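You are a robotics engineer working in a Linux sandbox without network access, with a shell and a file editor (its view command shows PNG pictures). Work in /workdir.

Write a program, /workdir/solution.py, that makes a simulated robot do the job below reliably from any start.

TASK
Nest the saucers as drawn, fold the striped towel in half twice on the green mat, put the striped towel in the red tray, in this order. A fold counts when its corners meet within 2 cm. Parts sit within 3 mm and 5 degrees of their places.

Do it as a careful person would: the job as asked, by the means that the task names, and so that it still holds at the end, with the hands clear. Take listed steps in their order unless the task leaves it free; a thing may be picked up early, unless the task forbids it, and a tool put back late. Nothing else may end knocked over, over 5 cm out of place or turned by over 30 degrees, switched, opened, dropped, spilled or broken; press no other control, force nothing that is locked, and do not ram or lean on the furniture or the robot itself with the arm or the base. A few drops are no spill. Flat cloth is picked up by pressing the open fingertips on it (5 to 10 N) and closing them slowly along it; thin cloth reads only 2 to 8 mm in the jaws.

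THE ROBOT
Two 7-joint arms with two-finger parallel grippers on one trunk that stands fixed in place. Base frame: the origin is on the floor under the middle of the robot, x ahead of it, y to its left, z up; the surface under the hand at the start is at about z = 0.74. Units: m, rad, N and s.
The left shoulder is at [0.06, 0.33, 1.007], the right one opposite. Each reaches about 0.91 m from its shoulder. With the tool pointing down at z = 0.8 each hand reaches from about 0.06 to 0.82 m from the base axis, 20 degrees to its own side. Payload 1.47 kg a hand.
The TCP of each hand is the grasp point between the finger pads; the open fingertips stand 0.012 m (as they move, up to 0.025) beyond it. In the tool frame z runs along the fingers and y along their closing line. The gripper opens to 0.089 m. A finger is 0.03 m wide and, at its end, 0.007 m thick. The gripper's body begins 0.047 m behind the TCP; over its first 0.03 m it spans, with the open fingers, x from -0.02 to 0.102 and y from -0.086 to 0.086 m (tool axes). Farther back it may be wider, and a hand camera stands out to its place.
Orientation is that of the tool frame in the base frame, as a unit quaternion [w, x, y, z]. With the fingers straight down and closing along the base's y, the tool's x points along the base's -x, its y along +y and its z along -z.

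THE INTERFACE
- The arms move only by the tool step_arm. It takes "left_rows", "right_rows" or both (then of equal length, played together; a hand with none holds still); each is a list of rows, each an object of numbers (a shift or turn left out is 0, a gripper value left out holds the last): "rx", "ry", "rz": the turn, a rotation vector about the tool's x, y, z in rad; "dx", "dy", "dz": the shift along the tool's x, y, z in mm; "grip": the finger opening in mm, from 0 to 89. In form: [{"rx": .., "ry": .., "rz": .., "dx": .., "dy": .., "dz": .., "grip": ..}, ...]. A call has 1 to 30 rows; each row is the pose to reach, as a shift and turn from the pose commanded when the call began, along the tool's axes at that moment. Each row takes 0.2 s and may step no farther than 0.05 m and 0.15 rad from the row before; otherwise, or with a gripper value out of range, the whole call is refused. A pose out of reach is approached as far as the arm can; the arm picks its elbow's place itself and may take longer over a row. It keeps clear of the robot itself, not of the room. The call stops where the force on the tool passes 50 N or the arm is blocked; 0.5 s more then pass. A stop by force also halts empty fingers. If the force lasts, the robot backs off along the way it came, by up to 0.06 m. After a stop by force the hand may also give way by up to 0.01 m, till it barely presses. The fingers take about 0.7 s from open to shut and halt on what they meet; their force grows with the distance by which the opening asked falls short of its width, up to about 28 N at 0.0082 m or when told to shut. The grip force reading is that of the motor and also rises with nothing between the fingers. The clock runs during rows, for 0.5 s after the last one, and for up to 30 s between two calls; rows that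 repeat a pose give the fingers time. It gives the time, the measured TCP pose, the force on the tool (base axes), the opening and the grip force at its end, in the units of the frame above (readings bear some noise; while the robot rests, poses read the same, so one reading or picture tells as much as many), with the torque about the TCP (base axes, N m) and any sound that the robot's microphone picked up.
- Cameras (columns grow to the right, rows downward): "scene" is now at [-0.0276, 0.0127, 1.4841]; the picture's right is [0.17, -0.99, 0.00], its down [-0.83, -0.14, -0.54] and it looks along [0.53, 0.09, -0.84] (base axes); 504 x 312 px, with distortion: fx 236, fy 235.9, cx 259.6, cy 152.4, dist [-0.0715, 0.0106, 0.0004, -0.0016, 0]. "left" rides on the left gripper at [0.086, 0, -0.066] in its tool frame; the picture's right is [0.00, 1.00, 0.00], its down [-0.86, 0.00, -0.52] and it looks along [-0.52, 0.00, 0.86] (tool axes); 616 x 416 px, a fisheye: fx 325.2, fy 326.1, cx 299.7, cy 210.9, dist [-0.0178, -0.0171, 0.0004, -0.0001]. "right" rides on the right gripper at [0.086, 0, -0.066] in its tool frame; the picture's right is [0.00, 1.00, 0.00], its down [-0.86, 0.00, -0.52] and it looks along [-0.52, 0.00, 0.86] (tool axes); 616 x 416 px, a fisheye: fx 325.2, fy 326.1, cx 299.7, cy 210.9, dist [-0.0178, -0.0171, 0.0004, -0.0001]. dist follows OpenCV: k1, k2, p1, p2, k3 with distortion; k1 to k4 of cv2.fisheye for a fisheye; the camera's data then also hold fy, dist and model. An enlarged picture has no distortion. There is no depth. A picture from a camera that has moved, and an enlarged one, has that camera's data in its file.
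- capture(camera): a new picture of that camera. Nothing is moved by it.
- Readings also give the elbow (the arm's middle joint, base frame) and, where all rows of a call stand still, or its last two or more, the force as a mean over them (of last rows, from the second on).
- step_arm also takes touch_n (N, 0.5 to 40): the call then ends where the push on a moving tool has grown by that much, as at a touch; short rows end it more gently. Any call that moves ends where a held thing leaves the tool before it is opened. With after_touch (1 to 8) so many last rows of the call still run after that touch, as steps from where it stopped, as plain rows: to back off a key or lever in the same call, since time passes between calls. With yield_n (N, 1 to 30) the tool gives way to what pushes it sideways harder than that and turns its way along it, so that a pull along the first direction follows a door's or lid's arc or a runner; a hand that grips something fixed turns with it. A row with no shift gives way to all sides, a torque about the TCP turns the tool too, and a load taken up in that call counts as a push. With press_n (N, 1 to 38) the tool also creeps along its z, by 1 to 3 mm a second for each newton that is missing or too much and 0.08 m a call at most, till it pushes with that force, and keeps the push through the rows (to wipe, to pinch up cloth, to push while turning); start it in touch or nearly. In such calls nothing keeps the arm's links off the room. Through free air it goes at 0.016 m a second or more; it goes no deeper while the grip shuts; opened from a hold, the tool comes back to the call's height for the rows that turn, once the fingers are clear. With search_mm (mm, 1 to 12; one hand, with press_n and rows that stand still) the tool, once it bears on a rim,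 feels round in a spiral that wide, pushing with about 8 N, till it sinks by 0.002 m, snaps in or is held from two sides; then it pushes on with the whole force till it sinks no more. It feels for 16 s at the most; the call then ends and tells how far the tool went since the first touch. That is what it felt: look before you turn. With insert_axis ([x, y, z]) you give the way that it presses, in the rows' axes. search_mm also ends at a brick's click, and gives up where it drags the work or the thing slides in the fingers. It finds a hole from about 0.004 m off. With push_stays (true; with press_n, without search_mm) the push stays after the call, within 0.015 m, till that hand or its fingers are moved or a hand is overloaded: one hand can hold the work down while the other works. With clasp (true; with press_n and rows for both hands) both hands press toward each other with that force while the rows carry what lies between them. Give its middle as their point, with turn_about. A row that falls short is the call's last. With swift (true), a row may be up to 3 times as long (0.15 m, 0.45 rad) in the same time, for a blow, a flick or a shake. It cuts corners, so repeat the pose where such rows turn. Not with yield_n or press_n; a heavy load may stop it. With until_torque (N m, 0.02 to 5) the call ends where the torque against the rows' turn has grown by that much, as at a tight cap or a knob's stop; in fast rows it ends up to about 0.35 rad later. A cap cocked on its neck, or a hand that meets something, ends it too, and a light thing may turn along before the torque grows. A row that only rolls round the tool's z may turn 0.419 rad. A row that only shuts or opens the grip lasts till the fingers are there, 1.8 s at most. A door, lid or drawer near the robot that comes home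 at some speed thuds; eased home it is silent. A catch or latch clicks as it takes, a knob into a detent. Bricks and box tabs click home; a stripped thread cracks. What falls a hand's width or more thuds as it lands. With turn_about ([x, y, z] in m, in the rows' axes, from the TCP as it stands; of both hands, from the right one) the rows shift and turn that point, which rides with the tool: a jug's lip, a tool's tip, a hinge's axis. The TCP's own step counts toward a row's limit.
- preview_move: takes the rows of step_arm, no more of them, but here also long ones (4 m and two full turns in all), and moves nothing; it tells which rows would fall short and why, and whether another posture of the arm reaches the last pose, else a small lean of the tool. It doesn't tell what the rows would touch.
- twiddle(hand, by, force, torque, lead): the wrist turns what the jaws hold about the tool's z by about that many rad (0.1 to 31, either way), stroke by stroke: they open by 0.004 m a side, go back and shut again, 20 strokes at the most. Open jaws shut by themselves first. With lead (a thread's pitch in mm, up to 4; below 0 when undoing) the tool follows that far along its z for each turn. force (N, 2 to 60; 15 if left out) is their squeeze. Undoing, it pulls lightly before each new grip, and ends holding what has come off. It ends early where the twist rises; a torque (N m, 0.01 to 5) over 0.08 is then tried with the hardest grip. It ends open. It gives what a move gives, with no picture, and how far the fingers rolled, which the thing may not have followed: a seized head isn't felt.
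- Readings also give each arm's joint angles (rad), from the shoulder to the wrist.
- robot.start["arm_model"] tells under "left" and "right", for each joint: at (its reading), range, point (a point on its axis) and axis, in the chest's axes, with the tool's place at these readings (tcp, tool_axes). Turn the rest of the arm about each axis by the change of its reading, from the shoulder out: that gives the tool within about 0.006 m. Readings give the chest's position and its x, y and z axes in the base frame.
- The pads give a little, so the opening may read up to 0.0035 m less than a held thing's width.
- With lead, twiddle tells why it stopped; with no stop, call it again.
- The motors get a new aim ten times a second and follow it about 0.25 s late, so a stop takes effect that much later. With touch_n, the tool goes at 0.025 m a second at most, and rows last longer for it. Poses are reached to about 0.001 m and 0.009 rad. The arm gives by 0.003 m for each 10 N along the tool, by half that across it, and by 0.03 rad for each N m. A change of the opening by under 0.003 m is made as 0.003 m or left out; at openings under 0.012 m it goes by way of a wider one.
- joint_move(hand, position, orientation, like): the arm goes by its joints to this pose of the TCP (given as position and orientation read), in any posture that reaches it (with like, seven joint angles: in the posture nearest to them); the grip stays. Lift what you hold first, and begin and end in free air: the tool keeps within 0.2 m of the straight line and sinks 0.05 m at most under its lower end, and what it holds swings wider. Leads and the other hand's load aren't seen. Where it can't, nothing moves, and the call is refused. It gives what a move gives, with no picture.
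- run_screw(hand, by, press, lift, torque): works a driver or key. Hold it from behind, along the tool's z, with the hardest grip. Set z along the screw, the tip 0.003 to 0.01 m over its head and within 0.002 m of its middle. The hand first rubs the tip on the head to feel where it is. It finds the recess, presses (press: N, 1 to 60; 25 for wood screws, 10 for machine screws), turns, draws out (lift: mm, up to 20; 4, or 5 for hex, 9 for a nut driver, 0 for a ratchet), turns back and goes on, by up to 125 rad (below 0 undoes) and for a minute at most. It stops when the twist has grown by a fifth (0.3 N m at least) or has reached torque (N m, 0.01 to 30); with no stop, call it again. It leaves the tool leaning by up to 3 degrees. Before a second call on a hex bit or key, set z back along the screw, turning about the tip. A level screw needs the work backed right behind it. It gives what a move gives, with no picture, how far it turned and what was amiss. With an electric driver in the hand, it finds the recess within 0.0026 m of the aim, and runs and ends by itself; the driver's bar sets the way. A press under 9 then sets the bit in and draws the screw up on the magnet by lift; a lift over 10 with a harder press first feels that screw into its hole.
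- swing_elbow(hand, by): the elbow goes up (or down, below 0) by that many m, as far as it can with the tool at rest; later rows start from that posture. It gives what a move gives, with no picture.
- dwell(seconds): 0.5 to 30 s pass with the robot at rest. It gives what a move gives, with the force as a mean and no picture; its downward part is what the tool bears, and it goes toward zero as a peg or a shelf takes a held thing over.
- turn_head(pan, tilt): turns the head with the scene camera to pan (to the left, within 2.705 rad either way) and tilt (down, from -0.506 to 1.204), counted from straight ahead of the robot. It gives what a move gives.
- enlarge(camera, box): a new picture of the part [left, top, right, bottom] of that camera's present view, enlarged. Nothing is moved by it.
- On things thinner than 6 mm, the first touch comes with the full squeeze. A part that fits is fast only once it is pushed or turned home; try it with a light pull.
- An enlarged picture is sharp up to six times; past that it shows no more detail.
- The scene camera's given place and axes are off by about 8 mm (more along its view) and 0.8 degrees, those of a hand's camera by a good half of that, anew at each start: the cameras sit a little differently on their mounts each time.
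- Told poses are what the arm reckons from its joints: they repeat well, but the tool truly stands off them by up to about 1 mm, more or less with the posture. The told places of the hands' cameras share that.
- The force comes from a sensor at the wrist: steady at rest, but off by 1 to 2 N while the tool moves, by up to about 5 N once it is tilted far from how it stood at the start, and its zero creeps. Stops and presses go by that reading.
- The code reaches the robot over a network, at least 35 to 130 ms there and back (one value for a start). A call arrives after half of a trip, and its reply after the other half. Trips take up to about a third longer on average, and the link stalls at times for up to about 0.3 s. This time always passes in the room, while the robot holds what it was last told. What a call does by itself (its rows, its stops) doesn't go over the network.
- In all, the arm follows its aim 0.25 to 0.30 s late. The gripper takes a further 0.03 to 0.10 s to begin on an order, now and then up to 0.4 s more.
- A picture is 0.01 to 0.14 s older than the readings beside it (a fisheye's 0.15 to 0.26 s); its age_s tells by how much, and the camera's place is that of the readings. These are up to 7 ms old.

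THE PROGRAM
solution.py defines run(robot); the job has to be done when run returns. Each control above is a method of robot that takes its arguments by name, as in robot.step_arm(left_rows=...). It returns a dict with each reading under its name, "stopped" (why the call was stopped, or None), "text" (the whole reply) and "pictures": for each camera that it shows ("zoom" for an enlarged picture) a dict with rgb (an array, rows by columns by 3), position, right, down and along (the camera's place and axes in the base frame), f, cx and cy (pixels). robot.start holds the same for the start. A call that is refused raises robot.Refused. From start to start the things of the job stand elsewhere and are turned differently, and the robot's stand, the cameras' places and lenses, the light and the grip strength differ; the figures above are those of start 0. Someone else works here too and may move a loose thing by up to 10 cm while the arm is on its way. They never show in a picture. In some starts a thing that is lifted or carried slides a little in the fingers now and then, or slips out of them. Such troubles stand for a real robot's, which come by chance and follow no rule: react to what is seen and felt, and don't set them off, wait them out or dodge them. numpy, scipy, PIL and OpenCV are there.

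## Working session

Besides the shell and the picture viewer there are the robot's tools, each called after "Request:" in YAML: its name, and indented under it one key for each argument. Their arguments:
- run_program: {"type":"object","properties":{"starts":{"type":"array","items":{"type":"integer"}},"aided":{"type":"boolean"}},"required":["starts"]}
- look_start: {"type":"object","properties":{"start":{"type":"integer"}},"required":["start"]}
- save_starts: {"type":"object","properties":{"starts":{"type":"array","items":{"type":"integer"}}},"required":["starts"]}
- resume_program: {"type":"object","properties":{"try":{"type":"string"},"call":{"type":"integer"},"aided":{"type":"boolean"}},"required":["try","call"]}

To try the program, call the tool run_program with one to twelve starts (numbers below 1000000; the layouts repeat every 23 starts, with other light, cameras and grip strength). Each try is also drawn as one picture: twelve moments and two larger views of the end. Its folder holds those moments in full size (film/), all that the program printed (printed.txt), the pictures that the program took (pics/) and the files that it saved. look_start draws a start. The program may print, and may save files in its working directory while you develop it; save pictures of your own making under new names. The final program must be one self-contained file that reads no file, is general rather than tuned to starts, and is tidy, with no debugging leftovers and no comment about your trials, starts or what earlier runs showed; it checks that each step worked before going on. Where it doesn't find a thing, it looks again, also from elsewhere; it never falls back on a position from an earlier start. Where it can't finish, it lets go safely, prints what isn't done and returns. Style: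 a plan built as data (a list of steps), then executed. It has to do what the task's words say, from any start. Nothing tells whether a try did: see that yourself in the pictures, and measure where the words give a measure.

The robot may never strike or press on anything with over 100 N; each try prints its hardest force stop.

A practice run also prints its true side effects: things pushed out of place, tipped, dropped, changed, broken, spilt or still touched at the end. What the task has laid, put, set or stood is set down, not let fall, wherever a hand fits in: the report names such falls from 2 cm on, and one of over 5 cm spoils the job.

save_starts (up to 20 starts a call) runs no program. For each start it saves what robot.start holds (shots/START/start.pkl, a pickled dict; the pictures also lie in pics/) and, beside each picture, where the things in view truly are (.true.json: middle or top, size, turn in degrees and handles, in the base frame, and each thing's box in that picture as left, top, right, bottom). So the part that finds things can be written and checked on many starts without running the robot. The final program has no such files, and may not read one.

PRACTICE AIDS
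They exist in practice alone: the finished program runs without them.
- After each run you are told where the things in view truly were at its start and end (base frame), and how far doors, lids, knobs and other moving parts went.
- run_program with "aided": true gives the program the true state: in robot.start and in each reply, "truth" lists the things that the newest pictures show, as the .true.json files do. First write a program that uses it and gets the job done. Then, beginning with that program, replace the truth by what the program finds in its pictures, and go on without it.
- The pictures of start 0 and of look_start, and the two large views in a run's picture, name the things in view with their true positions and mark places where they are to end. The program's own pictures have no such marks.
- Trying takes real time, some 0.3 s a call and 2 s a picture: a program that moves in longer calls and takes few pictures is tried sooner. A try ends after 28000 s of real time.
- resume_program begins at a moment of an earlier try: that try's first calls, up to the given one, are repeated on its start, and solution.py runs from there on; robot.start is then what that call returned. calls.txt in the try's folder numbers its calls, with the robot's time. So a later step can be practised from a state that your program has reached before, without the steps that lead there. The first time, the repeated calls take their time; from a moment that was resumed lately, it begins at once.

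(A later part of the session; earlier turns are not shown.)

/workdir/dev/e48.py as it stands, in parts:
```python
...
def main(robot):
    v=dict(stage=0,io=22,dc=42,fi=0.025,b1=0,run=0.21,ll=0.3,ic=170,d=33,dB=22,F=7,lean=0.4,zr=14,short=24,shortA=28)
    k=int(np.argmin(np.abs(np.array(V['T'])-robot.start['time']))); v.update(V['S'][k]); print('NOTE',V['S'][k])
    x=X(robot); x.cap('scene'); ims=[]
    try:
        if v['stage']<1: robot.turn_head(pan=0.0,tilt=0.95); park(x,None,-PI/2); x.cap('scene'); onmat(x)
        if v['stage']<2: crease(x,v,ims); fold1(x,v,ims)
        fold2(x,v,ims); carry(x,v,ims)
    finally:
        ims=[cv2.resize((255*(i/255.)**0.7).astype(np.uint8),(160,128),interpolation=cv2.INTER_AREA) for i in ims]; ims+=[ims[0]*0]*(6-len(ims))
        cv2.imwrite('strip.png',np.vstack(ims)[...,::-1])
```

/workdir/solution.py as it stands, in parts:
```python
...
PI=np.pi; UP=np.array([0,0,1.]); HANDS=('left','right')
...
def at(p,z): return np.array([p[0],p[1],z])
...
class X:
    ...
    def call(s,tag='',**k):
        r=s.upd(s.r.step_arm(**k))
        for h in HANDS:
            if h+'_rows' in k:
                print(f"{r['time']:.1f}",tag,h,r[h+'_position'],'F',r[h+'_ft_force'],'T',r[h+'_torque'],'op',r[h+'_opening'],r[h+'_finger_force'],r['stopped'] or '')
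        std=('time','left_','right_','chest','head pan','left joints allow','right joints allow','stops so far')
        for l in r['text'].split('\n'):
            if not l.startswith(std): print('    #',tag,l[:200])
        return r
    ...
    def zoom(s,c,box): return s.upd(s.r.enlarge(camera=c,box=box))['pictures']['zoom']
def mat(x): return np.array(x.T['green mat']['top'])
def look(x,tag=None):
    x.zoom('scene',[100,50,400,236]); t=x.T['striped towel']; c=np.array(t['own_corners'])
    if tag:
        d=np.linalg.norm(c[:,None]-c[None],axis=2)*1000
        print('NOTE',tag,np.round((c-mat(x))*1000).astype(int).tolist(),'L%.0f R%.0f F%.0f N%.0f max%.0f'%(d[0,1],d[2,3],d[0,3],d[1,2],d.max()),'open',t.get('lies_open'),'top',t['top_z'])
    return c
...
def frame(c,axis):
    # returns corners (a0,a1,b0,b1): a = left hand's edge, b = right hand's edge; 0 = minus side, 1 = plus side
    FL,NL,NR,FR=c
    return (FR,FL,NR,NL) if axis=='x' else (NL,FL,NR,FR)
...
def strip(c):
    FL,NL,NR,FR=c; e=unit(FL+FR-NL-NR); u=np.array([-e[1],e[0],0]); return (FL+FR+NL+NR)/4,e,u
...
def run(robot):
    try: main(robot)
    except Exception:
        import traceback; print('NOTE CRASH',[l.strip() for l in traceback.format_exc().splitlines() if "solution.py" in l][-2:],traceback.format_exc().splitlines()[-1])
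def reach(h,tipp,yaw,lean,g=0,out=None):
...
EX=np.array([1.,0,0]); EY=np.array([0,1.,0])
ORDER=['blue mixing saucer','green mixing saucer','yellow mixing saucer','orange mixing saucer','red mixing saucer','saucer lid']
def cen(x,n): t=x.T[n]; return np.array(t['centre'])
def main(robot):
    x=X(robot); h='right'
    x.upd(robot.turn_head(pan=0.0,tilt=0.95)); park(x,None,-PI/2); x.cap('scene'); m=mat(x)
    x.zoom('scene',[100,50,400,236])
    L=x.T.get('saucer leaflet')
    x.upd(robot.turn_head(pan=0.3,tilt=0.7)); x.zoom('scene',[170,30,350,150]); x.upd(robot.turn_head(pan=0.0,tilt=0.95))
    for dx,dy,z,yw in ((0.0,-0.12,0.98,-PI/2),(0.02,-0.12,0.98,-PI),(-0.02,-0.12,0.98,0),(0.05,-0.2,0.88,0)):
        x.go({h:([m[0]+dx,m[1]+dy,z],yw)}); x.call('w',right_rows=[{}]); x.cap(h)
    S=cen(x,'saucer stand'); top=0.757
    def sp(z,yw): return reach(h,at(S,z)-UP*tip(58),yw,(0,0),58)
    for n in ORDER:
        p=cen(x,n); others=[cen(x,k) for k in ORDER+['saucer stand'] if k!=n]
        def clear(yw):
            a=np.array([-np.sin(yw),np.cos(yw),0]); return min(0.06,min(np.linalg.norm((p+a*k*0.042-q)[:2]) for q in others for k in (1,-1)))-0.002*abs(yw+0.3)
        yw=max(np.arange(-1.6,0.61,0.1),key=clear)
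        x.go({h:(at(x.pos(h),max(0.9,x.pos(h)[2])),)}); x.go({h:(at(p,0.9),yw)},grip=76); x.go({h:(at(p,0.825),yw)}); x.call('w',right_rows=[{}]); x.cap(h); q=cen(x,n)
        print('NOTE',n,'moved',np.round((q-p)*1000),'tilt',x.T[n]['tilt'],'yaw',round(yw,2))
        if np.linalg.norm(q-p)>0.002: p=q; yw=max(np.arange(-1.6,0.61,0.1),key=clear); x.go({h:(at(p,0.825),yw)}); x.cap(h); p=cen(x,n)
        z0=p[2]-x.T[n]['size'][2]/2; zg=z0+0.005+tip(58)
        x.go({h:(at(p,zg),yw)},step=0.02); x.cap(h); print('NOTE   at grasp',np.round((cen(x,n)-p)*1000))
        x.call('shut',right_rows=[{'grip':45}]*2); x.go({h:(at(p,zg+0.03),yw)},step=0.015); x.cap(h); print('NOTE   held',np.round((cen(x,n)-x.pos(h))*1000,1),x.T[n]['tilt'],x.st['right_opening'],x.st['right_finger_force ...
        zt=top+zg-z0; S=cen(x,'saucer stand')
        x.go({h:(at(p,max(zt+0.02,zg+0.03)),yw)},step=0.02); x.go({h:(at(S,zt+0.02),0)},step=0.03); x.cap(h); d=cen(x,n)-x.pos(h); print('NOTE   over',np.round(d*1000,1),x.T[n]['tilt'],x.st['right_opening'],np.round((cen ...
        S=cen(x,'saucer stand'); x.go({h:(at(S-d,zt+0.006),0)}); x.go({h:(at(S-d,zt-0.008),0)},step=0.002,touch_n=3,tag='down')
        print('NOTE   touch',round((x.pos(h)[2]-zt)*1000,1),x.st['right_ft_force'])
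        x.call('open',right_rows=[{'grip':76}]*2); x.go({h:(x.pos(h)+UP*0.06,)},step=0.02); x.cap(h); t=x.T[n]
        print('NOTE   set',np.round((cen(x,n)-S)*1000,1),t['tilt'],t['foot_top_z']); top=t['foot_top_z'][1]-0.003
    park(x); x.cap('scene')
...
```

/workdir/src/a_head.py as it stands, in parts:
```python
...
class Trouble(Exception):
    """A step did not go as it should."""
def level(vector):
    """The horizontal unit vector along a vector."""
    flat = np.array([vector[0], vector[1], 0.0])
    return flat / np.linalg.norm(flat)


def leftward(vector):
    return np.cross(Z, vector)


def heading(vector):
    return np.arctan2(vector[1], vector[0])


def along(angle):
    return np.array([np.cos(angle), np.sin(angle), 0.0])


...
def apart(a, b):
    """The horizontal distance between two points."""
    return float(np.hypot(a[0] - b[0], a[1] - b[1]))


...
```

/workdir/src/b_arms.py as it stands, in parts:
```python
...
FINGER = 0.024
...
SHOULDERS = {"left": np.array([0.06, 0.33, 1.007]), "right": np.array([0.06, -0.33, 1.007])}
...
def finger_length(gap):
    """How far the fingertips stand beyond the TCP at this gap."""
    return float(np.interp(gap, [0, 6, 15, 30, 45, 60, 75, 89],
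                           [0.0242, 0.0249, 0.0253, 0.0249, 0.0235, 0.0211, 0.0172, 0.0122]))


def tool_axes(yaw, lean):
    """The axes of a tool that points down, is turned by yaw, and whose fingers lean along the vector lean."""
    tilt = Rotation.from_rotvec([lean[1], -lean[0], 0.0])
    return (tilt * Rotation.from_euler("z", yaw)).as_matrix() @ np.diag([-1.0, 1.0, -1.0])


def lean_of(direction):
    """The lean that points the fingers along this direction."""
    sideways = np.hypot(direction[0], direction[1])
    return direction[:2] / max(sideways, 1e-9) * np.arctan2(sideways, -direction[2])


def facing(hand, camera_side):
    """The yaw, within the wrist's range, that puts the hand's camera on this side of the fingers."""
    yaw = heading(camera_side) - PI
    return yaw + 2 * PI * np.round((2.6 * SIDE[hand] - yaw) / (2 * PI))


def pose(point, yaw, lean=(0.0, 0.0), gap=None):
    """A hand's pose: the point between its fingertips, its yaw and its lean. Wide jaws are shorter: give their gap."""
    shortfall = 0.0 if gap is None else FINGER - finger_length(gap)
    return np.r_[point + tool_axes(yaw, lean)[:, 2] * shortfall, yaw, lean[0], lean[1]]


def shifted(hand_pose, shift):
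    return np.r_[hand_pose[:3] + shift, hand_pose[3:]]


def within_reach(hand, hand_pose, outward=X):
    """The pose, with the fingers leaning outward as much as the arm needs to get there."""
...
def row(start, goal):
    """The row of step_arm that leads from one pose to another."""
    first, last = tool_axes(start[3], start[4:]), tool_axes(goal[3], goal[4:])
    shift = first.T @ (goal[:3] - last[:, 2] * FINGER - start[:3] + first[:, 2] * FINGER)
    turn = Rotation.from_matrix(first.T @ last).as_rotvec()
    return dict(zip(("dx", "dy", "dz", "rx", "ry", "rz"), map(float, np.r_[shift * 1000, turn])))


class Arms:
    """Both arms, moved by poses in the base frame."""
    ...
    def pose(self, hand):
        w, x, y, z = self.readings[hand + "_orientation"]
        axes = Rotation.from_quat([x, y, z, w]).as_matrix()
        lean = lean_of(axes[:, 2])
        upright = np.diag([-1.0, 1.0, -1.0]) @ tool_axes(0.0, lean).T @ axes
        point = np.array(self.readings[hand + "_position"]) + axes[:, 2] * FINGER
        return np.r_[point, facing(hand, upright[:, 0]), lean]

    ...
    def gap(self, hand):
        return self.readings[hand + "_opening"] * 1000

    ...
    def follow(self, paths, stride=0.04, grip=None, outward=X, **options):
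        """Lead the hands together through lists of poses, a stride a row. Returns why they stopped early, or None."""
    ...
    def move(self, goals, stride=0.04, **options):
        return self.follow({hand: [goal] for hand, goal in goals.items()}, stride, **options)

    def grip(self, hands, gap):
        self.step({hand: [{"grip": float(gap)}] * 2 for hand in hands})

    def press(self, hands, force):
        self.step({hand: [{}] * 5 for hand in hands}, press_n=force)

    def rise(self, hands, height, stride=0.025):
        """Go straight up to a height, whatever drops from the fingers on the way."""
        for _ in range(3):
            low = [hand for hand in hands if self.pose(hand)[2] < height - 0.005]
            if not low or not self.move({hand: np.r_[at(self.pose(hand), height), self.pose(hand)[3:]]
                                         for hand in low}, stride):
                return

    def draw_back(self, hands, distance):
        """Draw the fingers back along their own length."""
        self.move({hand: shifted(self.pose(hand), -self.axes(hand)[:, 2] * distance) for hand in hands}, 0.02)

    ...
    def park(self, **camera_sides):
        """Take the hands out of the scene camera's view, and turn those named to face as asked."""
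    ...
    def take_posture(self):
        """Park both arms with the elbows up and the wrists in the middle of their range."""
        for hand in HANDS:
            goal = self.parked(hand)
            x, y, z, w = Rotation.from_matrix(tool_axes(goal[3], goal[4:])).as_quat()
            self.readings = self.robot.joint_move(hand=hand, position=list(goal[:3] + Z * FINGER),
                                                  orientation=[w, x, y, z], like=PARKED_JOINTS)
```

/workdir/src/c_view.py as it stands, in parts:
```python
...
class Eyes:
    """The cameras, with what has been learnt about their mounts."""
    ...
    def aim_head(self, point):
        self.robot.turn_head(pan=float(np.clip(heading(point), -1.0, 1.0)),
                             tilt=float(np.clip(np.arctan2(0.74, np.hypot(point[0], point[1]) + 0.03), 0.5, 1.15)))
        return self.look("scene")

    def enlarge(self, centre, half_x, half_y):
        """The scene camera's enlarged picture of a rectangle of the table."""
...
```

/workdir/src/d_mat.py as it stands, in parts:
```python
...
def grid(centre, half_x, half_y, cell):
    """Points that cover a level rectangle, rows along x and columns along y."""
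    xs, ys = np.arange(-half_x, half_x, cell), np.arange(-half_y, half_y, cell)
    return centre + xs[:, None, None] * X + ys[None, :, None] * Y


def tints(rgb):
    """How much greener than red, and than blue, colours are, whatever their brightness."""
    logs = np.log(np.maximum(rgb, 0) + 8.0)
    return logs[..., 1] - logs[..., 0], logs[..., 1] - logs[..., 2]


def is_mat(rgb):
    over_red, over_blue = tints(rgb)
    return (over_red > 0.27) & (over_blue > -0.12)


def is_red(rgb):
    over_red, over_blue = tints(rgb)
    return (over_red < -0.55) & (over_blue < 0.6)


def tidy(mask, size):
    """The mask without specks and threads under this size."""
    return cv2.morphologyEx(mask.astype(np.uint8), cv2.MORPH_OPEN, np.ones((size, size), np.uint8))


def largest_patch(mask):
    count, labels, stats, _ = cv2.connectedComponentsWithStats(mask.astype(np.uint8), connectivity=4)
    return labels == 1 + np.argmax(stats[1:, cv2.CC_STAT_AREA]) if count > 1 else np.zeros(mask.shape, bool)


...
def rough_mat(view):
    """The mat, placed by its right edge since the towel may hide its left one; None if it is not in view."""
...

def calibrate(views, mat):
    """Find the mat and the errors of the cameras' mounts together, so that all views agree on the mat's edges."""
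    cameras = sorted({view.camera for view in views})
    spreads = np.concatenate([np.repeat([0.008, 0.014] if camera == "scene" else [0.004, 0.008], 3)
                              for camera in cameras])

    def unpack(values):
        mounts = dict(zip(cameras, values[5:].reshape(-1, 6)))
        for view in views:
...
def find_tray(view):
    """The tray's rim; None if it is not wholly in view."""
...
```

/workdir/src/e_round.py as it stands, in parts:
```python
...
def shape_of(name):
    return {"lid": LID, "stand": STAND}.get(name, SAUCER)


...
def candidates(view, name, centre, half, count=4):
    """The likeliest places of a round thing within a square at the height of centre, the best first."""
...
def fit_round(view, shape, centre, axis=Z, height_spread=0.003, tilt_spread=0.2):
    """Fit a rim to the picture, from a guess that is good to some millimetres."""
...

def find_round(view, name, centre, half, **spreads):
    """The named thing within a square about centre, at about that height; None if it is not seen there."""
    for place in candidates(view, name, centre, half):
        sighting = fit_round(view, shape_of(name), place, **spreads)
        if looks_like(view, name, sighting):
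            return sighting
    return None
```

```bash
cd /workdir && cat > src/f_towel.py <<'E'
# ---------------------------------------------------------------------------------------------- the towel in a picture

CELL = 0.0015


class Towel(namedtuple("Towel", "far_left near_left near_right far_right area")):
    """The outline of the towel as it lies. Its stripes run from its right edge to its left."""

    @property
    def centre(self):
        return np.mean(self[:4], axis=0)

    @property
    def ahead(self):
        return level(self.far_left + self.far_right - self.near_left - self.near_right)

    @property
    def left(self):
        return level(self.far_left + self.near_left - self.far_right - self.near_right)

    def misfit(self, depth, width):
        """By how much the worst of its edges differs from those of a rectangle of this size."""
        edges = [apart(self[i], self[(i + 1) % 4]) for i in range(4)]
        return np.abs(np.array(edges) - [depth, width, depth, width]).max()


def is_stripe(rgb):
    over_red, over_blue = tints(rgb)
    return (over_blue < -0.3) & (over_red - over_blue > 0.6)


def closed(mask, size):
    disc = cv2.getStructuringElement(cv2.MORPH_ELLIPSE, (size, size))
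    return cv2.morphologyEx(mask.astype(np.uint8), cv2.MORPH_CLOSE, disc) > 0


def towel_ground(mat):
    """The part of the table where the towel can lie."""
    return grid(at(mat.point(0.06, 0.16), TABLE + 0.003), 0.32, 0.39, CELL)


def towel_patch(view, mat, points):
    """Which of the points the towel covers, and which its stripes."""
    rgb = cv2.GaussianBlur(view.colours(points), (5, 5), 0.8)
    stripes = tidy(is_stripe(rgb), 3) > 0
    striped = largest_patch(closed(stripes, 41))
    between = tidy(striped & ~stripes, 9) > 0
    if between.sum() < 200:
        return None, None
    colours = np.stack(tints(rgb), -1)
    inset = mat.inset(points)
    white = np.median(colours[between], axis=0)
    wood = np.median(colours[(inset < -0.01) & (inset > -0.04) & (mat.local(points)[..., 0] > 0.2)], axis=0)
    pale = np.linalg.norm(colours - white, axis=-1) < 0.55 * np.linalg.norm(wood - white)
    brightness = np.median(rgb[between][:, 0])
    near_stripes = cv2.distanceTransform((~striped).astype(np.uint8), cv2.DIST_L2, 3) * CELL < 0.075
    cloth = np.where(inset > 0.003, ~is_mat(rgb) & ~is_red(rgb), pale & (rgb[..., 0] > 0.3 * brightness))
    patch = largest_patch(tidy(closed((cloth | stripes) & near_stripes, 5), 5))
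    return patch, stripes & patch


def stripe_direction(stripes):
    """The direction of the stripes, toward the left."""
    smooth = cv2.GaussianBlur(stripes.astype(np.float32), (0, 0), 2.5)
    by_x, by_y = np.gradient(smooth)
    return leftward(along(0.5 * np.arctan2(2 * np.sum(by_x * by_y), np.sum(by_x ** 2 - by_y ** 2))))


def find_towel(view, mat):
    """The towel's outline; None if it is not seen."""
    points = towel_ground(mat)
    patch, stripes = towel_patch(view, mat, points)
    if patch is None:
        return None
    left = stripe_direction(stripes)
    covered = at(np.zeros(2), TABLE) + points[patch] * [1, 1, 0]
    corners = []
    for ahead_sign, left_sign in ((1, 1), (-1, 1), (-1, -1), (1, -1)):
        outward = level(left * left_sign - leftward(left) * ahead_sign)
        corners.append(covered[np.argsort(covered @ outward)[-6:]].mean(0) + outward * 0.003)
    return Towel(*corners, patch.sum() * CELL ** 2)


def stripes_have_moved(before, after, mat):
    """Whether stripes show where there were none. Arms in the view only hide stripes, so they do not count."""
    points = towel_ground(mat)
    old, new = (is_stripe(cv2.GaussianBlur(view.colours(points), (5, 5), 0.8)) for view in (before, after))
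    strange = tidy(new & ~cv2.dilate(old.astype(np.uint8), np.ones((5, 5), np.uint8)).astype(bool), 3)
    return strange.sum() > 0.025 * old.sum()


E
cat > src/g_job.py <<'E'
# ---------------------------------------------------------------------------------------------- the job's state

class Job:
    """The robot, and what is known about the table."""

    def __init__(self, robot):
        self.arms, self.eyes = Arms(robot), Eyes(robot)
        self.mat = None
        self.stack = None
        self.nested = []
        self.towel_view = None

    def hand_view(self):
        self.arms.settle()
        return self.eyes.look("right")

    def table_view(self):
        return self.eyes.enlarge(self.mat.point(0.0, 0.04), 0.25, 0.30)


def survey(job):
    """Find the mat, and learn from its edges how the cameras sit on their mounts."""
    arms, eyes = job.arms, job.eyes
    arms.take_posture()
    for aim in ((0.5, 0.0), (0.5, -0.3), (0.5, 0.3), (0.8, 0.0)):
        mat = rough_mat(eyes.aim_head(aim))
        if mat is not None:
            break
    else:
        raise Trouble("the green mat is not in sight")
    eyes.aim_head(mat.centre)
    views = [eyes.enlarge(mat.point(0.0, 0.04), 0.25, 0.30)]
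    for yaw, ahead, height in ((-1.5 * PI, 0.0, 0.96), (-PI, -0.02, 0.96), (-PI / 2, 0.0, 0.96), (-0.3, 0.03, 0.90)):
        arms.move({"right": pose(at(mat.point(ahead, -0.14), height), yaw)}, grip=89)
        views.append(job.hand_view())
    job.mat, mounts = calibrate(views, mat)
    eyes.mounts.update(mounts)


E
cat > src/h_nest.py <<'E'
# ---------------------------------------------------------------------------------------------- nesting

NESTING_ORDER = ("blue", "green", "yellow", "orange", "red", "lid")
LOOKING_HEIGHT = 0.06

# How a thing is held: the gap to come with, to squeeze with and that it reads; the fingertips' height over its rim.
Hold = namedtuple("Hold", "wide tight width tips")
BY_THE_WALL = Hold(76, 45, 58, -0.0115)
BY_THE_KNOB = Hold(40, 0, 13, 0.007)


def hold_of(name):
    return BY_THE_KNOB if name == "lid" else BY_THE_WALL


def upright(sighting):
    """The sighting, with a tilt that is too small to be told from none left out."""
    return sighting._replace(axis=Z) if sighting.axis[2] > np.cos(0.045) else sighting


def loose_things(job):
    """Where the scene camera shows the stand, if it is still bare, and the things that are not yet nested."""
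    job.arms.park()
    centre = at(job.mat.point(-0.02, -0.30), BOARD + SAUCER.rim)
    view = job.eyes.enlarge(centre, 0.28, 0.30)
    places = {}
    for name in ("stand",) * (not job.nested) + NESTING_ORDER[len(job.nested):]:
        places[name] = candidates(view, name, at(centre, BOARD + shape_of(name).rim), 0.32)
    return places


def free_yaw(place, hold, neighbours, stack):
    """The yaw at which the fingers keep clear of the neighbours, and the gripper's body of the stack."""
    def room(point, yaw, low, high):
        local = (point - place) @ tool_axes(yaw, (0.0, 0.0))[:, :2]
        local[1] = abs(local[1])
        return np.linalg.norm(local - np.clip(local, low, high))

    def merit(yaw):
        gaps = [room(point, yaw, (-0.015, 0.0), (0.015, hold.wide / 2000 + 0.012)) - 0.03 for point in neighbours]
        if stack is not None:
            gaps.append(0.5 * (room(stack, yaw, (-0.02, 0.0), (0.102, 0.086)) - 0.025))
        return min(gaps + [0.015]) - 0.002 * abs(yaw + PI / 2)

    return max(np.arange(-5.0, heading(place - SHOULDERS["right"]) - 0.35, 0.1), key=merit)


def travel(job, goal, **options):
    """Take the right hand to a pose by a way that passes over the stack."""
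    arms = job.arms
    now, height = arms.pose("right"), job.stack.centre[2] + 0.035 if job.stack else 0.0
    way = [np.r_[at(point, max(point[2], height)), point[3:]] for point in (now, goal)]
    return arms.follow({"right": way + [goal]}, 0.035, **options)


def look_for(job, name, guesses, choose_yaw, **spreads):
    """Find a thing with the hand's camera, and end looking at it from straight over it."""
    for guess in guesses:
        for _ in range(4):
            travel(job, pose(guess + Z * LOOKING_HEIGHT, choose_yaw(guess)), grip=hold_of(name).wide)
            seen = find_round(job.hand_view(), name, guess, 0.15, **spreads)
            if seen is None:
                break
            if apart(seen.centre, guess) < 0.012:
                return upright(seen)
            guess = seen.centre
    raise Trouble(f"the {name} part is not in sight")


def pick_up(job, name, guesses, neighbours):
    """Grip a thing square to its own axis and lift it. Returns its rim's centre and axis in the tool's frame."""
    arms, hold = job.arms, hold_of(name)

    def choose_yaw(place):
        return free_yaw(place, hold, neighbours, job.stack.centre if apart(place, job.stack.centre) > 0.03 else None)

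    seen = look_for(job, name, guesses, choose_yaw, height_spread=0.006)
    grasp = pose(seen.centre + seen.axis * hold.tips, arms.pose("right")[3], lean_of(-seen.axis), hold.width)
    arms.move({"right": shifted(grasp, seen.axis * 0.03)}, 0.02)
    blocked = arms.move({"right": grasp}, 0.01, touch_n=5)
    again = fit_round(job.hand_view(), shape_of(name), seen.centre, seen.axis)
    if blocked or again.support < 0.45 or apart(again.centre, seen.centre) > 0.004:
        raise Trouble(f"the {name} part is not between the fingers")
    arms.grip(["right"], hold.tight)
    if abs(arms.gap("right") - hold.width) > 5:
        raise Trouble(f"the fingers did not close on the {name} part")
    arms.move({"right": shifted(arms.pose("right"), Z * 0.035)}, 0.015)
    check_held(job, name)


def check_held(job, name):
    if abs(job.arms.gap("right") - hold_of(name).width) > 6:
        raise Trouble(f"the {name} part has left the fingers")


def see_held(job, name, view):
    """The held thing's rim and axis, in the tool's axes and from the fingertips."""
    check_held(job, name)
    hold, axes, tips = hold_of(name), job.arms.axes("right"), job.arms.pose("right")[:3]
    centre = tips + axes[:, 2] * (hold.tips + finger_length(hold.width) - FINGER)
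    seen = max((fit_round(view, shape_of(name), centre + axes[:, 0] * shift, -axes[:, 2])
                for shift in (0.0, -0.006, 0.006)), key=lambda sighting: round(sighting.support, 1))
    if seen.support < 0.4:
        raise Trouble(f"the {name} part does not show in the fingers")
    return (seen.centre - tips) @ axes, seen.axis @ axes


def see_stack(job, view, half):
    """Find the top of the stack again; it may have been moved."""
    name = job.nested[-1] if job.nested else "stand"
    seen = find_round(view, name, job.stack.centre, half, axis=job.stack.axis, height_spread=0.002, tilt_spread=0.03)
    return seen and upright(seen)


def holding(centre, axis, yaw, held):
    """The hand's pose that brings a held thing's rim to this centre and axis."""
    lean = np.zeros(2)
    for _ in range(4):
        lean += (tool_axes(yaw, lean) @ held[1] - axis)[:2]
    return pose(centre - tool_axes(yaw, lean) @ held[0], yaw, lean)


def seat(job, name, neighbours):
    """Lower the held thing's foot into the hollow on top of the stack."""
    arms, shape = job.arms, shape_of(name)
    below = shape_of(job.nested[-1] if job.nested else "stand")
    step_up = shape.rim - (0.006 if name == "lid" else below.hollow)
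    for _ in range(6):
        yaw = free_yaw(job.stack.centre, hold_of(name), neighbours, None)
        beside = job.stack.centre + along(yaw) * 0.055 + Z * (0.05 + hold_of(name).tips)
        travel(job, pose(beside, yaw))
        view = job.hand_view()
        held, stack = see_held(job, name, view), see_stack(job, view, 0.15)
        if stack is None:
            raise Trouble("the stack is not in sight")
        moved, job.stack = apart(stack.centre, job.stack.centre), stack
        if moved > 0.012:
            continue
        home = holding(stack.centre + stack.axis * step_up, stack.axis, yaw, held)
        arms.follow({"right": [shifted(home, Z * 0.025), shifted(home, Z * 0.012)]}, 0.015)
        arms.move({"right": shifted(home, Z * 0.008)})
        check_held(job, name)
        touched = arms.move({"right": shifted(home, -Z * 0.005)}, 0.002, touch_n=3)
        if touched and arms.pose("right")[2] - home[2] < 0.0025:
            return stack.centre + stack.axis * step_up
        arms.rise(["right"], home[2] + 0.025, 0.01)
    raise Trouble(f"the {name} part does not go into its place")


def nest(job, name):
    """Put one saucer, or the lid, on the stack."""
    arms = job.arms
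    places = loose_things(job)
    neighbours = [found[0] for other, found in places.items() if found and other not in (name, "stand")]
    if not job.nested:
        job.stack = look_for(job, "stand", places["stand"], lambda place: -PI / 2, tilt_spread=0.03)
    pick_up(job, name, places[name], neighbours)
    home = seat(job, name, neighbours)
    arms.grip(["right"], hold_of(name).wide)
    arms.rise(["right"], home[2] + LOOKING_HEIGHT, 0.02)
    seen = find_round(job.hand_view(), name, home, 0.05, axis=job.stack.axis)
    if seen is None or np.linalg.norm(seen.centre - home) > 0.003 or seen.axis @ job.stack.axis < np.cos(0.07):
        raise Trouble(f"the {name} part does not sit in its place")
    job.stack = upright(seen)
    job.nested.append(name)


E
cat > src/i_fold.py <<'E'
# ---------------------------------------------------------------------------------------------- handling cloth

def see_towel(job, **camera_sides):
    """Park the hands, facing as asked, and find the towel."""
    job.arms.park(**camera_sides)
    job.towel_view = job.table_view()
    towel = find_towel(job.towel_view, job.mat)
    if towel is None:
        raise Trouble("the towel is not in sight")
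    return towel


def press_on_towel(job, poses, gap, force):
    """Set the open fingertips down at these poses and press, unless the towel has been moved meanwhile."""
    arms = job.arms
    low = {}
    for hand, goal in poses.items():
        lean = within_reach(hand, goal)[4:]
        low[hand] = pose(goal[:3] + Z * (0.003 + 0.015 * np.linalg.norm(lean)), goal[3], lean, gap)
    arms.move({hand: shifted(goal, Z * 0.057) for hand, goal in low.items()}, grip=gap)
    arms.move({hand: shifted(goal, Z * 0.027) for hand, goal in low.items()}, 0.02)
    if stripes_have_moved(job.towel_view, job.table_view(), job.mat):
        raise Trouble("the towel has been moved")
    arms.move(low, 0.02)
    arms.press(poses, force)


def closing_gaps(gap):
    return [float(narrower) for narrower in np.arange(gap - 3.1, 11, -3.1)] + [0.0, 0.0]


def check_cloth_held(arms, hands):
    if min(arms.gap(hand) for hand in hands) < 0.8:
        raise Trouble("the towel is not in the fingers")


def pinch(job, poses, gap=44, force=6):
    """Gather a pleat of flat cloth between the fingers."""
    press_on_towel(job, poses, gap, force)
    job.arms.step({hand: [{"grip": narrower} for narrower in closing_gaps(gap)] for hand in poses}, press_n=force)


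def bite(job, holds, inward, gap, force, cant, most_lean):
    """Take an edge: one finger holds the cloth down while the other, lower by cant, ploughs in under it.

    holds gives for each hand the place of the inner finger and the yaw."""
    def jaws(place, yaw, opening):
        lean = inward[:2] * min(most_lean, cant * 1000 / (max(opening, 8) + 7))
        across = tool_axes(yaw, lean)[:, 1]
        return pose(place - across * np.sign(across @ inward) * max(opening, 6) / 2000, yaw, lean)

    first = {hand: jaws(place, yaw, gap) for hand, (place, yaw) in holds.items()}
    press_on_towel(job, {hand: np.r_[at(start, TABLE), start[3:]] for hand, start in first.items()}, gap, force)
    job.arms.step({hand: [dict(row(first[hand], jaws(place, yaw, narrower)), grip=narrower)
                          for narrower in closing_gaps(gap)] for hand, (place, yaw) in holds.items()}, press_n=force)


def lift_cloth(arms, hands):
    arms.move({hand: np.r_[at(arms.pose(hand), TABLE + 0.046), arms.pose(hand)[3:]] for hand in hands}, 0.01, grip=0)
    check_cloth_held(arms, hands)


def carry_cloth(arms, paths, stride):
    stopped = arms.follow(paths, stride)
    if stopped:
        raise Trouble(f"carrying the towel was stopped: {stopped}")
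    check_cloth_held(arms, paths)


# ---------------------------------------------------------------------------------------------- folding

def folding_place(mat):
    """Where the open towel lies wholly on the mat and best within reach of both hands."""
    return np.array([min(max(mat.centre[0] - 0.045, 0.45), mat.centre[0] + 0.04),
                     np.clip(0.0, mat.centre[1] - 0.025, mat.centre[1] + 0.025), TABLE])


def spread(job):
    """Drag the towel onto the mat by the middle of its right edge."""
    arms = job.arms
    towel = see_towel(job, right=Y)
    ahead = level(towel.far_right - towel.near_right)
    start = towel.far_right - ahead * TOWEL_DEPTH / 2 + leftward(ahead) * 0.03
    end = folding_place(job.mat) - Y * (TOWEL_WIDTH / 2 - 0.03)
    press_on_towel(job, {"right": pose(start + Z * 0.002, facing("right", leftward(ahead)))}, 89, 6)
    height = arms.pose("right")[2]
    for point in (start + (end - start) * [1, 0.55, 0], end):
        arms.move({"right": pose(at(point, height), facing("right", Y))}, 0.02, press_n=6)
    towel = see_towel(job, left=Y, right=X)
    if towel.misfit(TOWEL_DEPTH, TOWEL_WIDTH) > 0.03 or apart(towel.centre, folding_place(job.mat)) > 0.05:
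        raise Trouble("the towel does not lie open on the mat")


def crease(job):
    """Raise the near left corner a little, so that the second fold's fingers get under both layers."""
    towel = see_towel(job, left=Y, right=X)
    ahead = level(towel.far_left - towel.near_left)
    place = towel.near_left - leftward(ahead) * 0.022 + ahead * 0.042
    bite(job, {"left": (place, facing("left", leftward(ahead)))}, ahead, 52, 7, 0.0014, 0.09)
    job.arms.grip(["left"], 40)


def fold_across(job):
    """Lift the towel by its middle line till the halves hang together, and lay it down with the spine to the left."""
    arms = job.arms
    towel = see_towel(job, left=-X, right=X)
    ahead, left = -leftward(towel.left), towel.left
    far = (towel.far_left + towel.far_right) / 2 - ahead * 0.025
    near = (towel.near_left + towel.near_right) / 2 + ahead * 0.020
    pinch(job, {"right": pose(far + Z * 0.002, facing("right", ahead)),
                "left": pose(near + Z * 0.002, facing("left", -ahead))})
    lift_cloth(arms, HANDS)

    def line(x, y, height, lean):
        return {hand: pose(np.array([x + sign * 0.1275, y, TABLE + height]), facing(hand, X * sign), (0.0, -lean))
                for hand, sign in (("right", 1), ("left", -1))}

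    x = folding_place(job.mat)[0] - 0.0025
    touchdown = max(-0.09, job.stack.centre[1] + 0.13)
    raised = {hand: np.r_[at(arms.pose(hand), TABLE + 0.15), arms.pose(hand)[3], 0.0, 0.0] for hand in HANDS}
    hanging = [raised, line(x, (towel.centre[1] + touchdown) / 2, 0.222, 0.0), line(x, touchdown, 0.222, 0.0)]
    laying = [line(x, touchdown + 0.01, 0.205, 0.0), line(x, touchdown + 0.21, 0.008, 0.3)]
    for stages, stride in ((hanging, 0.015), (laying, 0.012)):
        carry_cloth(arms, {hand: [stage[hand] for stage in stages] for hand in HANDS}, stride)
    arms.grip(HANDS, 25)
    arms.draw_back(HANDS, 0.07)
    if see_towel(job, left=Y, right=-Y).misfit(TOWEL_DEPTH, TOWEL_WIDTH / 2) > 0.03:
        raise Trouble("the first fold does not lie right")


def fold_ahead(job):
    """Take the near edge with both hands and turn it over onto the far edge."""
    arms = job.arms
    towel = see_towel(job, left=Y, right=-Y)
    ahead = level(towel.far_right - towel.near_right)
    left = leftward(ahead)
    yaws = {"left": facing("left", left), "right": facing("right", -left)}
    bite(job, {"left": (towel.near_right + ahead * 0.027 + left * 0.170, yaws["left"]),
               "right": (towel.near_right + ahead * 0.022 + left * 0.022, yaws["right"])}, ahead, 45, 7, 0.0025, 0.15)
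    lift_cloth(arms, HANDS)
    starts = {hand: at(arms.pose(hand), TABLE) for hand in HANDS}
    spans = {hand: (towel.far_right - starts[hand]) @ ahead - short
             for hand, short in (("left", 0.022), ("right", 0.018))}

    def arc(stages):
        return {hand: [pose(starts[hand] + ahead * (share * spans[hand] + more) + Z * height, yaws[hand], ahead * lean)
                       for share, more, height, lean in stages] for hand in HANDS}

    carry_cloth(arms, arc([(0, 0.04, 0.085, 0.0), (0.5, 0.0, 0.10, -0.1), (1, -0.05, 0.075, -0.28),
                           (1, -0.01, 0.032, -0.4), (1, 0.0, 0.014, -0.4)]), 0.012)
    arms.grip(HANDS, 30)
    arms.follow(arc([(1, 0.005, 0.014, 0.0), (1, 0.055, 0.014, 0.1)]), 0.008)
    if see_towel(job, left=X).misfit(TOWEL_DEPTH / 2, TOWEL_WIDTH / 2) > 0.035:
        raise Trouble("the second fold does not lie right")


def see_tray(job):
    tray = find_tray(job.eyes.enlarge(at(job.mat.point(0.2, 0.375), TRAY_RIM), 0.27, 0.25))
    if tray is None:
        raise Trouble("the red tray is not in sight")
    return tray


def towing_path(head, tail, way):
    """Points and headings of a thing that is drawn by its head along a way."""
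    length, steps = apart(head, tail), []
    for goal in way:
        for head in np.linspace(head, goal, int(apart(head, goal) / 0.015) + 2)[1:]:
            steps.append((head, level(head - tail)))
            tail = head - steps[-1][1] * length
    return steps


def stow(job):
    """Draw the folded towel by its spine, like a sled, over the tray's near wall and lengthwise into the tray."""
    arms = job.arms
    towel = see_towel(job, left=X)
    tray = see_tray(job)
    side = level(towel.far_left - towel.near_left)
    forward = leftward(side)
    spine = (towel.far_left + towel.near_left) / 2
    bite(job, {"left": (spine - forward * 0.024, facing("left", side))}, -forward, 40, 9, 0.005, 0.18)
    lift_cloth(arms, ["left"])
    head = at(arms.pose("left"), TABLE)
    way = [tray.point(-0.29, -0.05), tray.point(-0.22, 0.04), tray.point(-0.1, 0.03), tray.point(0.07, 0.0)]
    path = [pose(at(point, TABLE + 0.07), facing("left", -leftward(forward)), -forward * 0.2)
            for point, forward in towing_path(head, head - forward * 0.14, way)]
    last = pose(at(tray.point(0.10, 0.0), TABLE + 0.025), path[-1][3], path[-1][4:] * 2)
    carry_cloth(arms, {"left": path + [last]}, 0.02)
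    arms.grip(["left"], 22)
    arms.draw_back(["left"], 0.08)
    arms.park()


E
cat > src/j_plan.py <<'E'
# ---------------------------------------------------------------------------------------------- the plan

Step = namedtuple("Step", "title action arguments tries")

PLAN = [
    Step("survey the table", survey, (), 3),
    *[Step(f"nest the {name} part", nest, (name,), 5) for name in NESTING_ORDER],
    Step("spread the towel on the mat", spread, (), 3),
    Step("crease the towel's corner", crease, (), 3),
    Step("fold the towel once", fold_across, (), 1),
    Step("fold the towel again", fold_ahead, (), 1),
    Step("put the towel in the tray", stow, (), 1),
]


def let_go(job):
    """Set down whatever is held, open the hands and take them clear."""
    arms = job.arms
    for hand in HANDS:
        if 0.8 < arms.gap(hand) < 66 and arms.pose(hand)[2] < 0.97:
            arms.move({hand: np.r_[at(arms.pose(hand), TABLE), arms.pose(hand)[3:]]}, 0.01, touch_n=4)
            arms.grip([hand], arms.gap(hand) + 20)
    arms.park()


def run(robot):
    job = Job(robot)
    for number, step in enumerate(PLAN):
        for _ in range(step.tries):
            try:
                step.action(job, *step.arguments)
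                break
            except (Trouble, robot.Refused) as trouble:
                print(f"{step.title}: {trouble}")
                let_go(job)
        else:
            print("Not done:", "; ".join(later.title for later in PLAN[number:]))
            return
    print("Done.")
E
python3 - <<'E'
p='/workdir/src/b_arms.py'; s=open(p).read()
s=s.replace('''    def press(self, hands, force):''','''    def settle(self):
        self.readings = self.robot.dwell(seconds=0.5)

    def press(self, hands, force):''')
open(p,'w').write(s)
E
cat > dev/z_log.py <<'E'

# ======== development only
import builtins, json, traceback, time as _time
np.set_printoptions(precision=1,suppress=True,linewidth=220)
_LOG=open('log.txt','w'); _TR=open('truth.jsonl','w')
def print(*a): builtins.print(*a,file=_LOG,flush=True)
T={}; LAST={}; STRIP=[]
class Spy:
    def __init__(s,r):
        s.r=r; s.start=r.start; s.Refused=r.Refused; s.n=0; s.see(r.start)
    def see(s,r):
        for t in r.get('truth',[]): T[t['name']]=t
        if 'time' in r: LAST['time']=r['time']
    def __getattr__(s,name):
        f=getattr(s.r,name)
        def g(**k):
            s.n+=1; r=f(**k); s.see(r); LAST['n']=s.n
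            if r.get('truth') and name in('capture','enlarge'): builtins.print(json.dumps({'n':s.n,'truth':r['truth']}),file=_TR,flush=True)
            if name in('step_arm','joint_move'):
                std=('time','left_','right_','chest','head pan','left joints allow','right joints allow','stops so far')
                for h in HANDS:
                    if h+'_rows' in k or k.get('hand')==h: print(f"  {s.n} t{r['time']:.1f}",h,r[h+'_position'],'F',r[h+'_ft_force'],'op',r[h+'_opening'],r[h+'_finger_force'],'j7',r[h+'_joint angles'][6],r['stopped'] or '')
                for l in r['text'].split('\n'):
                    if not l.startswith(std): print('    #',s.n,l[:200])
            return r
        return g
def tname(n): return {'lid':'saucer lid','stand':'saucer stand'}.get(n,n+' mixing saucer')
def mm(v): return str(np.round(np.array(v)*1000).astype(int).tolist()).replace(' ','')
def wrap(name,after):
    f=globals()[name]
    def g(*a,**k):
        r=f(*a,**k)
        try: after(r,*a,**k)
        except Exception: print('logfail',traceback.format_exc())
        return r
    globals()[name]=g
def _fr(r,view,name,*a,**k):
    t=T.get(tname(name))
    if r is None: print('R',LAST['n'],name,'NONE'); return
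    s=f"R {LAST['n']} {name} sup {r.support:.2f} tilt {np.degrees(np.arccos(r.axis[2])):.1f}"
    if t: s+=f"/{t['tilt']} err {(r.centre-r.axis*(shape_of(name).rim-t['size'][2]/2)-t['centre'])*1000}"
    print(s)
wrap('find_round',_fr)
wrap('see_held',lambda r,job,name,v:print('R',LAST['n'],'held',r[0]*1000,np.degrees(r[1][:2])))
def _tw(r,job,**k):
    t=T.get('striped towel'); o=job.mat.centre; s=f"W {LAST['n']} seen "+''.join(mm((c-o)[:2]) for c in r[:4])
    if t:
        c=np.array(t['own_corners']); d=np.linalg.norm(c[:,None]-c[None],axis=2)*1000
        s+=' true '+''.join(mm(q-o) for q in c)+' F%.0f N%.0f max%.0f'%(d[0,3],d[1,2],d.max())
    print(s)
wrap('see_towel',_tw)
def _cal(r,views,mat):
    t=T.get('green mat'); print('C mat',mm(r[0].centre[:2]),(r[0].centre-t['top'])[:2]*1000 if t else '',{k:np.r_[v[:3]*1000,np.degrees(v[3:])] for k,v in r[1].items()})
wrap('calibrate',_cal)
def snap(job,centre=None,h=0.17):
    v=job.eyes.enlarge(job.mat.point(0,0) if centre is None else centre,h,h*1.25); STRIP.append(v.rgb)
_run=run
def dev_plan(): pass
def run(robot):
    spy=Spy(robot)
    dev_plan()
    for i,st in enumerate(PLAN):
        def act(job,*a,_f=st.action,_t=st.title):
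            LAST['job']=job; print('STEP',spy.n,_t,'t=%.0f'%LAST['time']); return _f(job,*a)
        PLAN[i]=st._replace(action=act)
    try: _run(spy)
    except Exception: print('CRASH',[l.strip() for l in traceback.format_exc().splitlines() if "solution.py" in l][-3:],traceback.format_exc().splitlines()[-1])
    job=LAST['job']
    try:
        snap(job,job.mat.point(0.2,0.375)); t=T.get('striped towel')
        if t:
            c=np.array(t['own_corners']); print('END max',round(1000*np.linalg.norm(c[:,None]-c[None],axis=2).max()),''.join(mm(q-c[0]) for q in c),'outline',''.join(mm(np.array(q)-job.mat.point(0.2,0.375)) for q in t['corners']))
        if DEV.get('leaflet'): job.eyes.aim_head(job.mat.point(0.45,0.2)); STRIP.append(job.eyes.enlarge(at(job.mat.point(0.42,0.16),0.87),0.12,0.2).rgb)
        ims=[cv2.resize((255*(i/255.)**0.7).astype(np.uint8),(200,150),interpolation=cv2.INTER_AREA) for i in STRIP]
        cv2.imwrite('strip.png',np.vstack(ims)[...,::-1])
    except Exception: print('endfail',traceback.format_exc())
E
cat > b.sh <<'E'
cd /workdir; (cat src/*.py dev/z_log.py; for f in $2; do cat dev/$f.py; done; echo "DEV=dict($1)") > solution.py; python3 -m py_compile solution.py && python3 -m pyflakes solution.py 2>/dev/null | head
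E
sh b.sh "leaflet=1"; tail -3 runs/085_start0/calls.txt
```

```text
128 137.1 s capture
129 139.8 s step_arm
130 140.0 s capture
```

Request:
run_program:
  starts: [0]
  aided: true

```text
start 0: the program ran to its end; ended at 113 s after 90 calls; force stops 0; side effects: none; picture: runs/086_start0/film.png
truly, at the start (base frame, m): blue mixing saucer middle [0.33, -0.353, 0.755], turned -90.0 degrees; green mixing saucer middle [0.511, -0.228, 0.755], turned 159.0 degrees; yellow mixing saucer middle [0.411, -0.187, 0.752], turned 33.0 degrees; orange mixing saucer middle [0.51, -0.415, 0.753], turned 113.0 degrees; red mixing saucer middle [0.425, -0.304, 0.755], turned 93.0 degrees; saucer lid middle [0.313, -0.211, 0.76], turned 103.0 degrees; striped towel middle [0.398, 0.346, 0.742], its own corners [[0.582, 0.52, 0.745], [0.302, 0.575, 0.715], [0.216, 0.176, 0.722], [0.503, 0.114, 0.744]], 100% lying open; green mat top [0.475, 0.05, 0.74], turned -90.0 degrees; linen tray top [0.675, 0.425, 0.744], turned -90.0 degrees; red tray middle [0.675, 0.425, 0.752], turned -90.0 degrees; saucer board middle [0.475, -0.305, 0.743], turned -90.0 degrees; saucer stand middle [0.605, -0.257, 0.753], turned -90.0 degrees
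truly, at the end (base frame, m): blue mixing saucer middle [0.601, -0.269, 0.764], turned -86.0 degrees; green mixing saucer middle [0.511, -0.228, 0.755], turned 159.0 degrees; yellow mixing saucer middle [0.411, -0.187, 0.752], turned 33.0 degrees; orange mixing saucer middle [0.51, -0.415, 0.753], turned 113.0 degrees; red mixing saucer middle [0.425, -0.304, 0.755], turned 93.0 degrees; saucer lid middle [0.313, -0.211, 0.76], turned 103.0 degrees; striped towel middle [0.398, 0.346, 0.742], its own corners [[0.582, 0.52, 0.745], [0.302, 0.575, 0.715], [0.216, 0.176, 0.722], [0.503, 0.114, 0.744]], 100% lying open; green mat top [0.475, 0.05, 0.74], turned -90.0 degrees; linen tray top [0.675, 0.425, 0.744], turned -90.0 degrees; saucer board middle [0.475, -0.305, 0.743], turned -90.0 degrees; red tray middle [0.675, 0.425, 0.752], turned -90.0 degrees; saucer stand middle [0.601, -0.268, 0.753], turned -92.0 degrees
```

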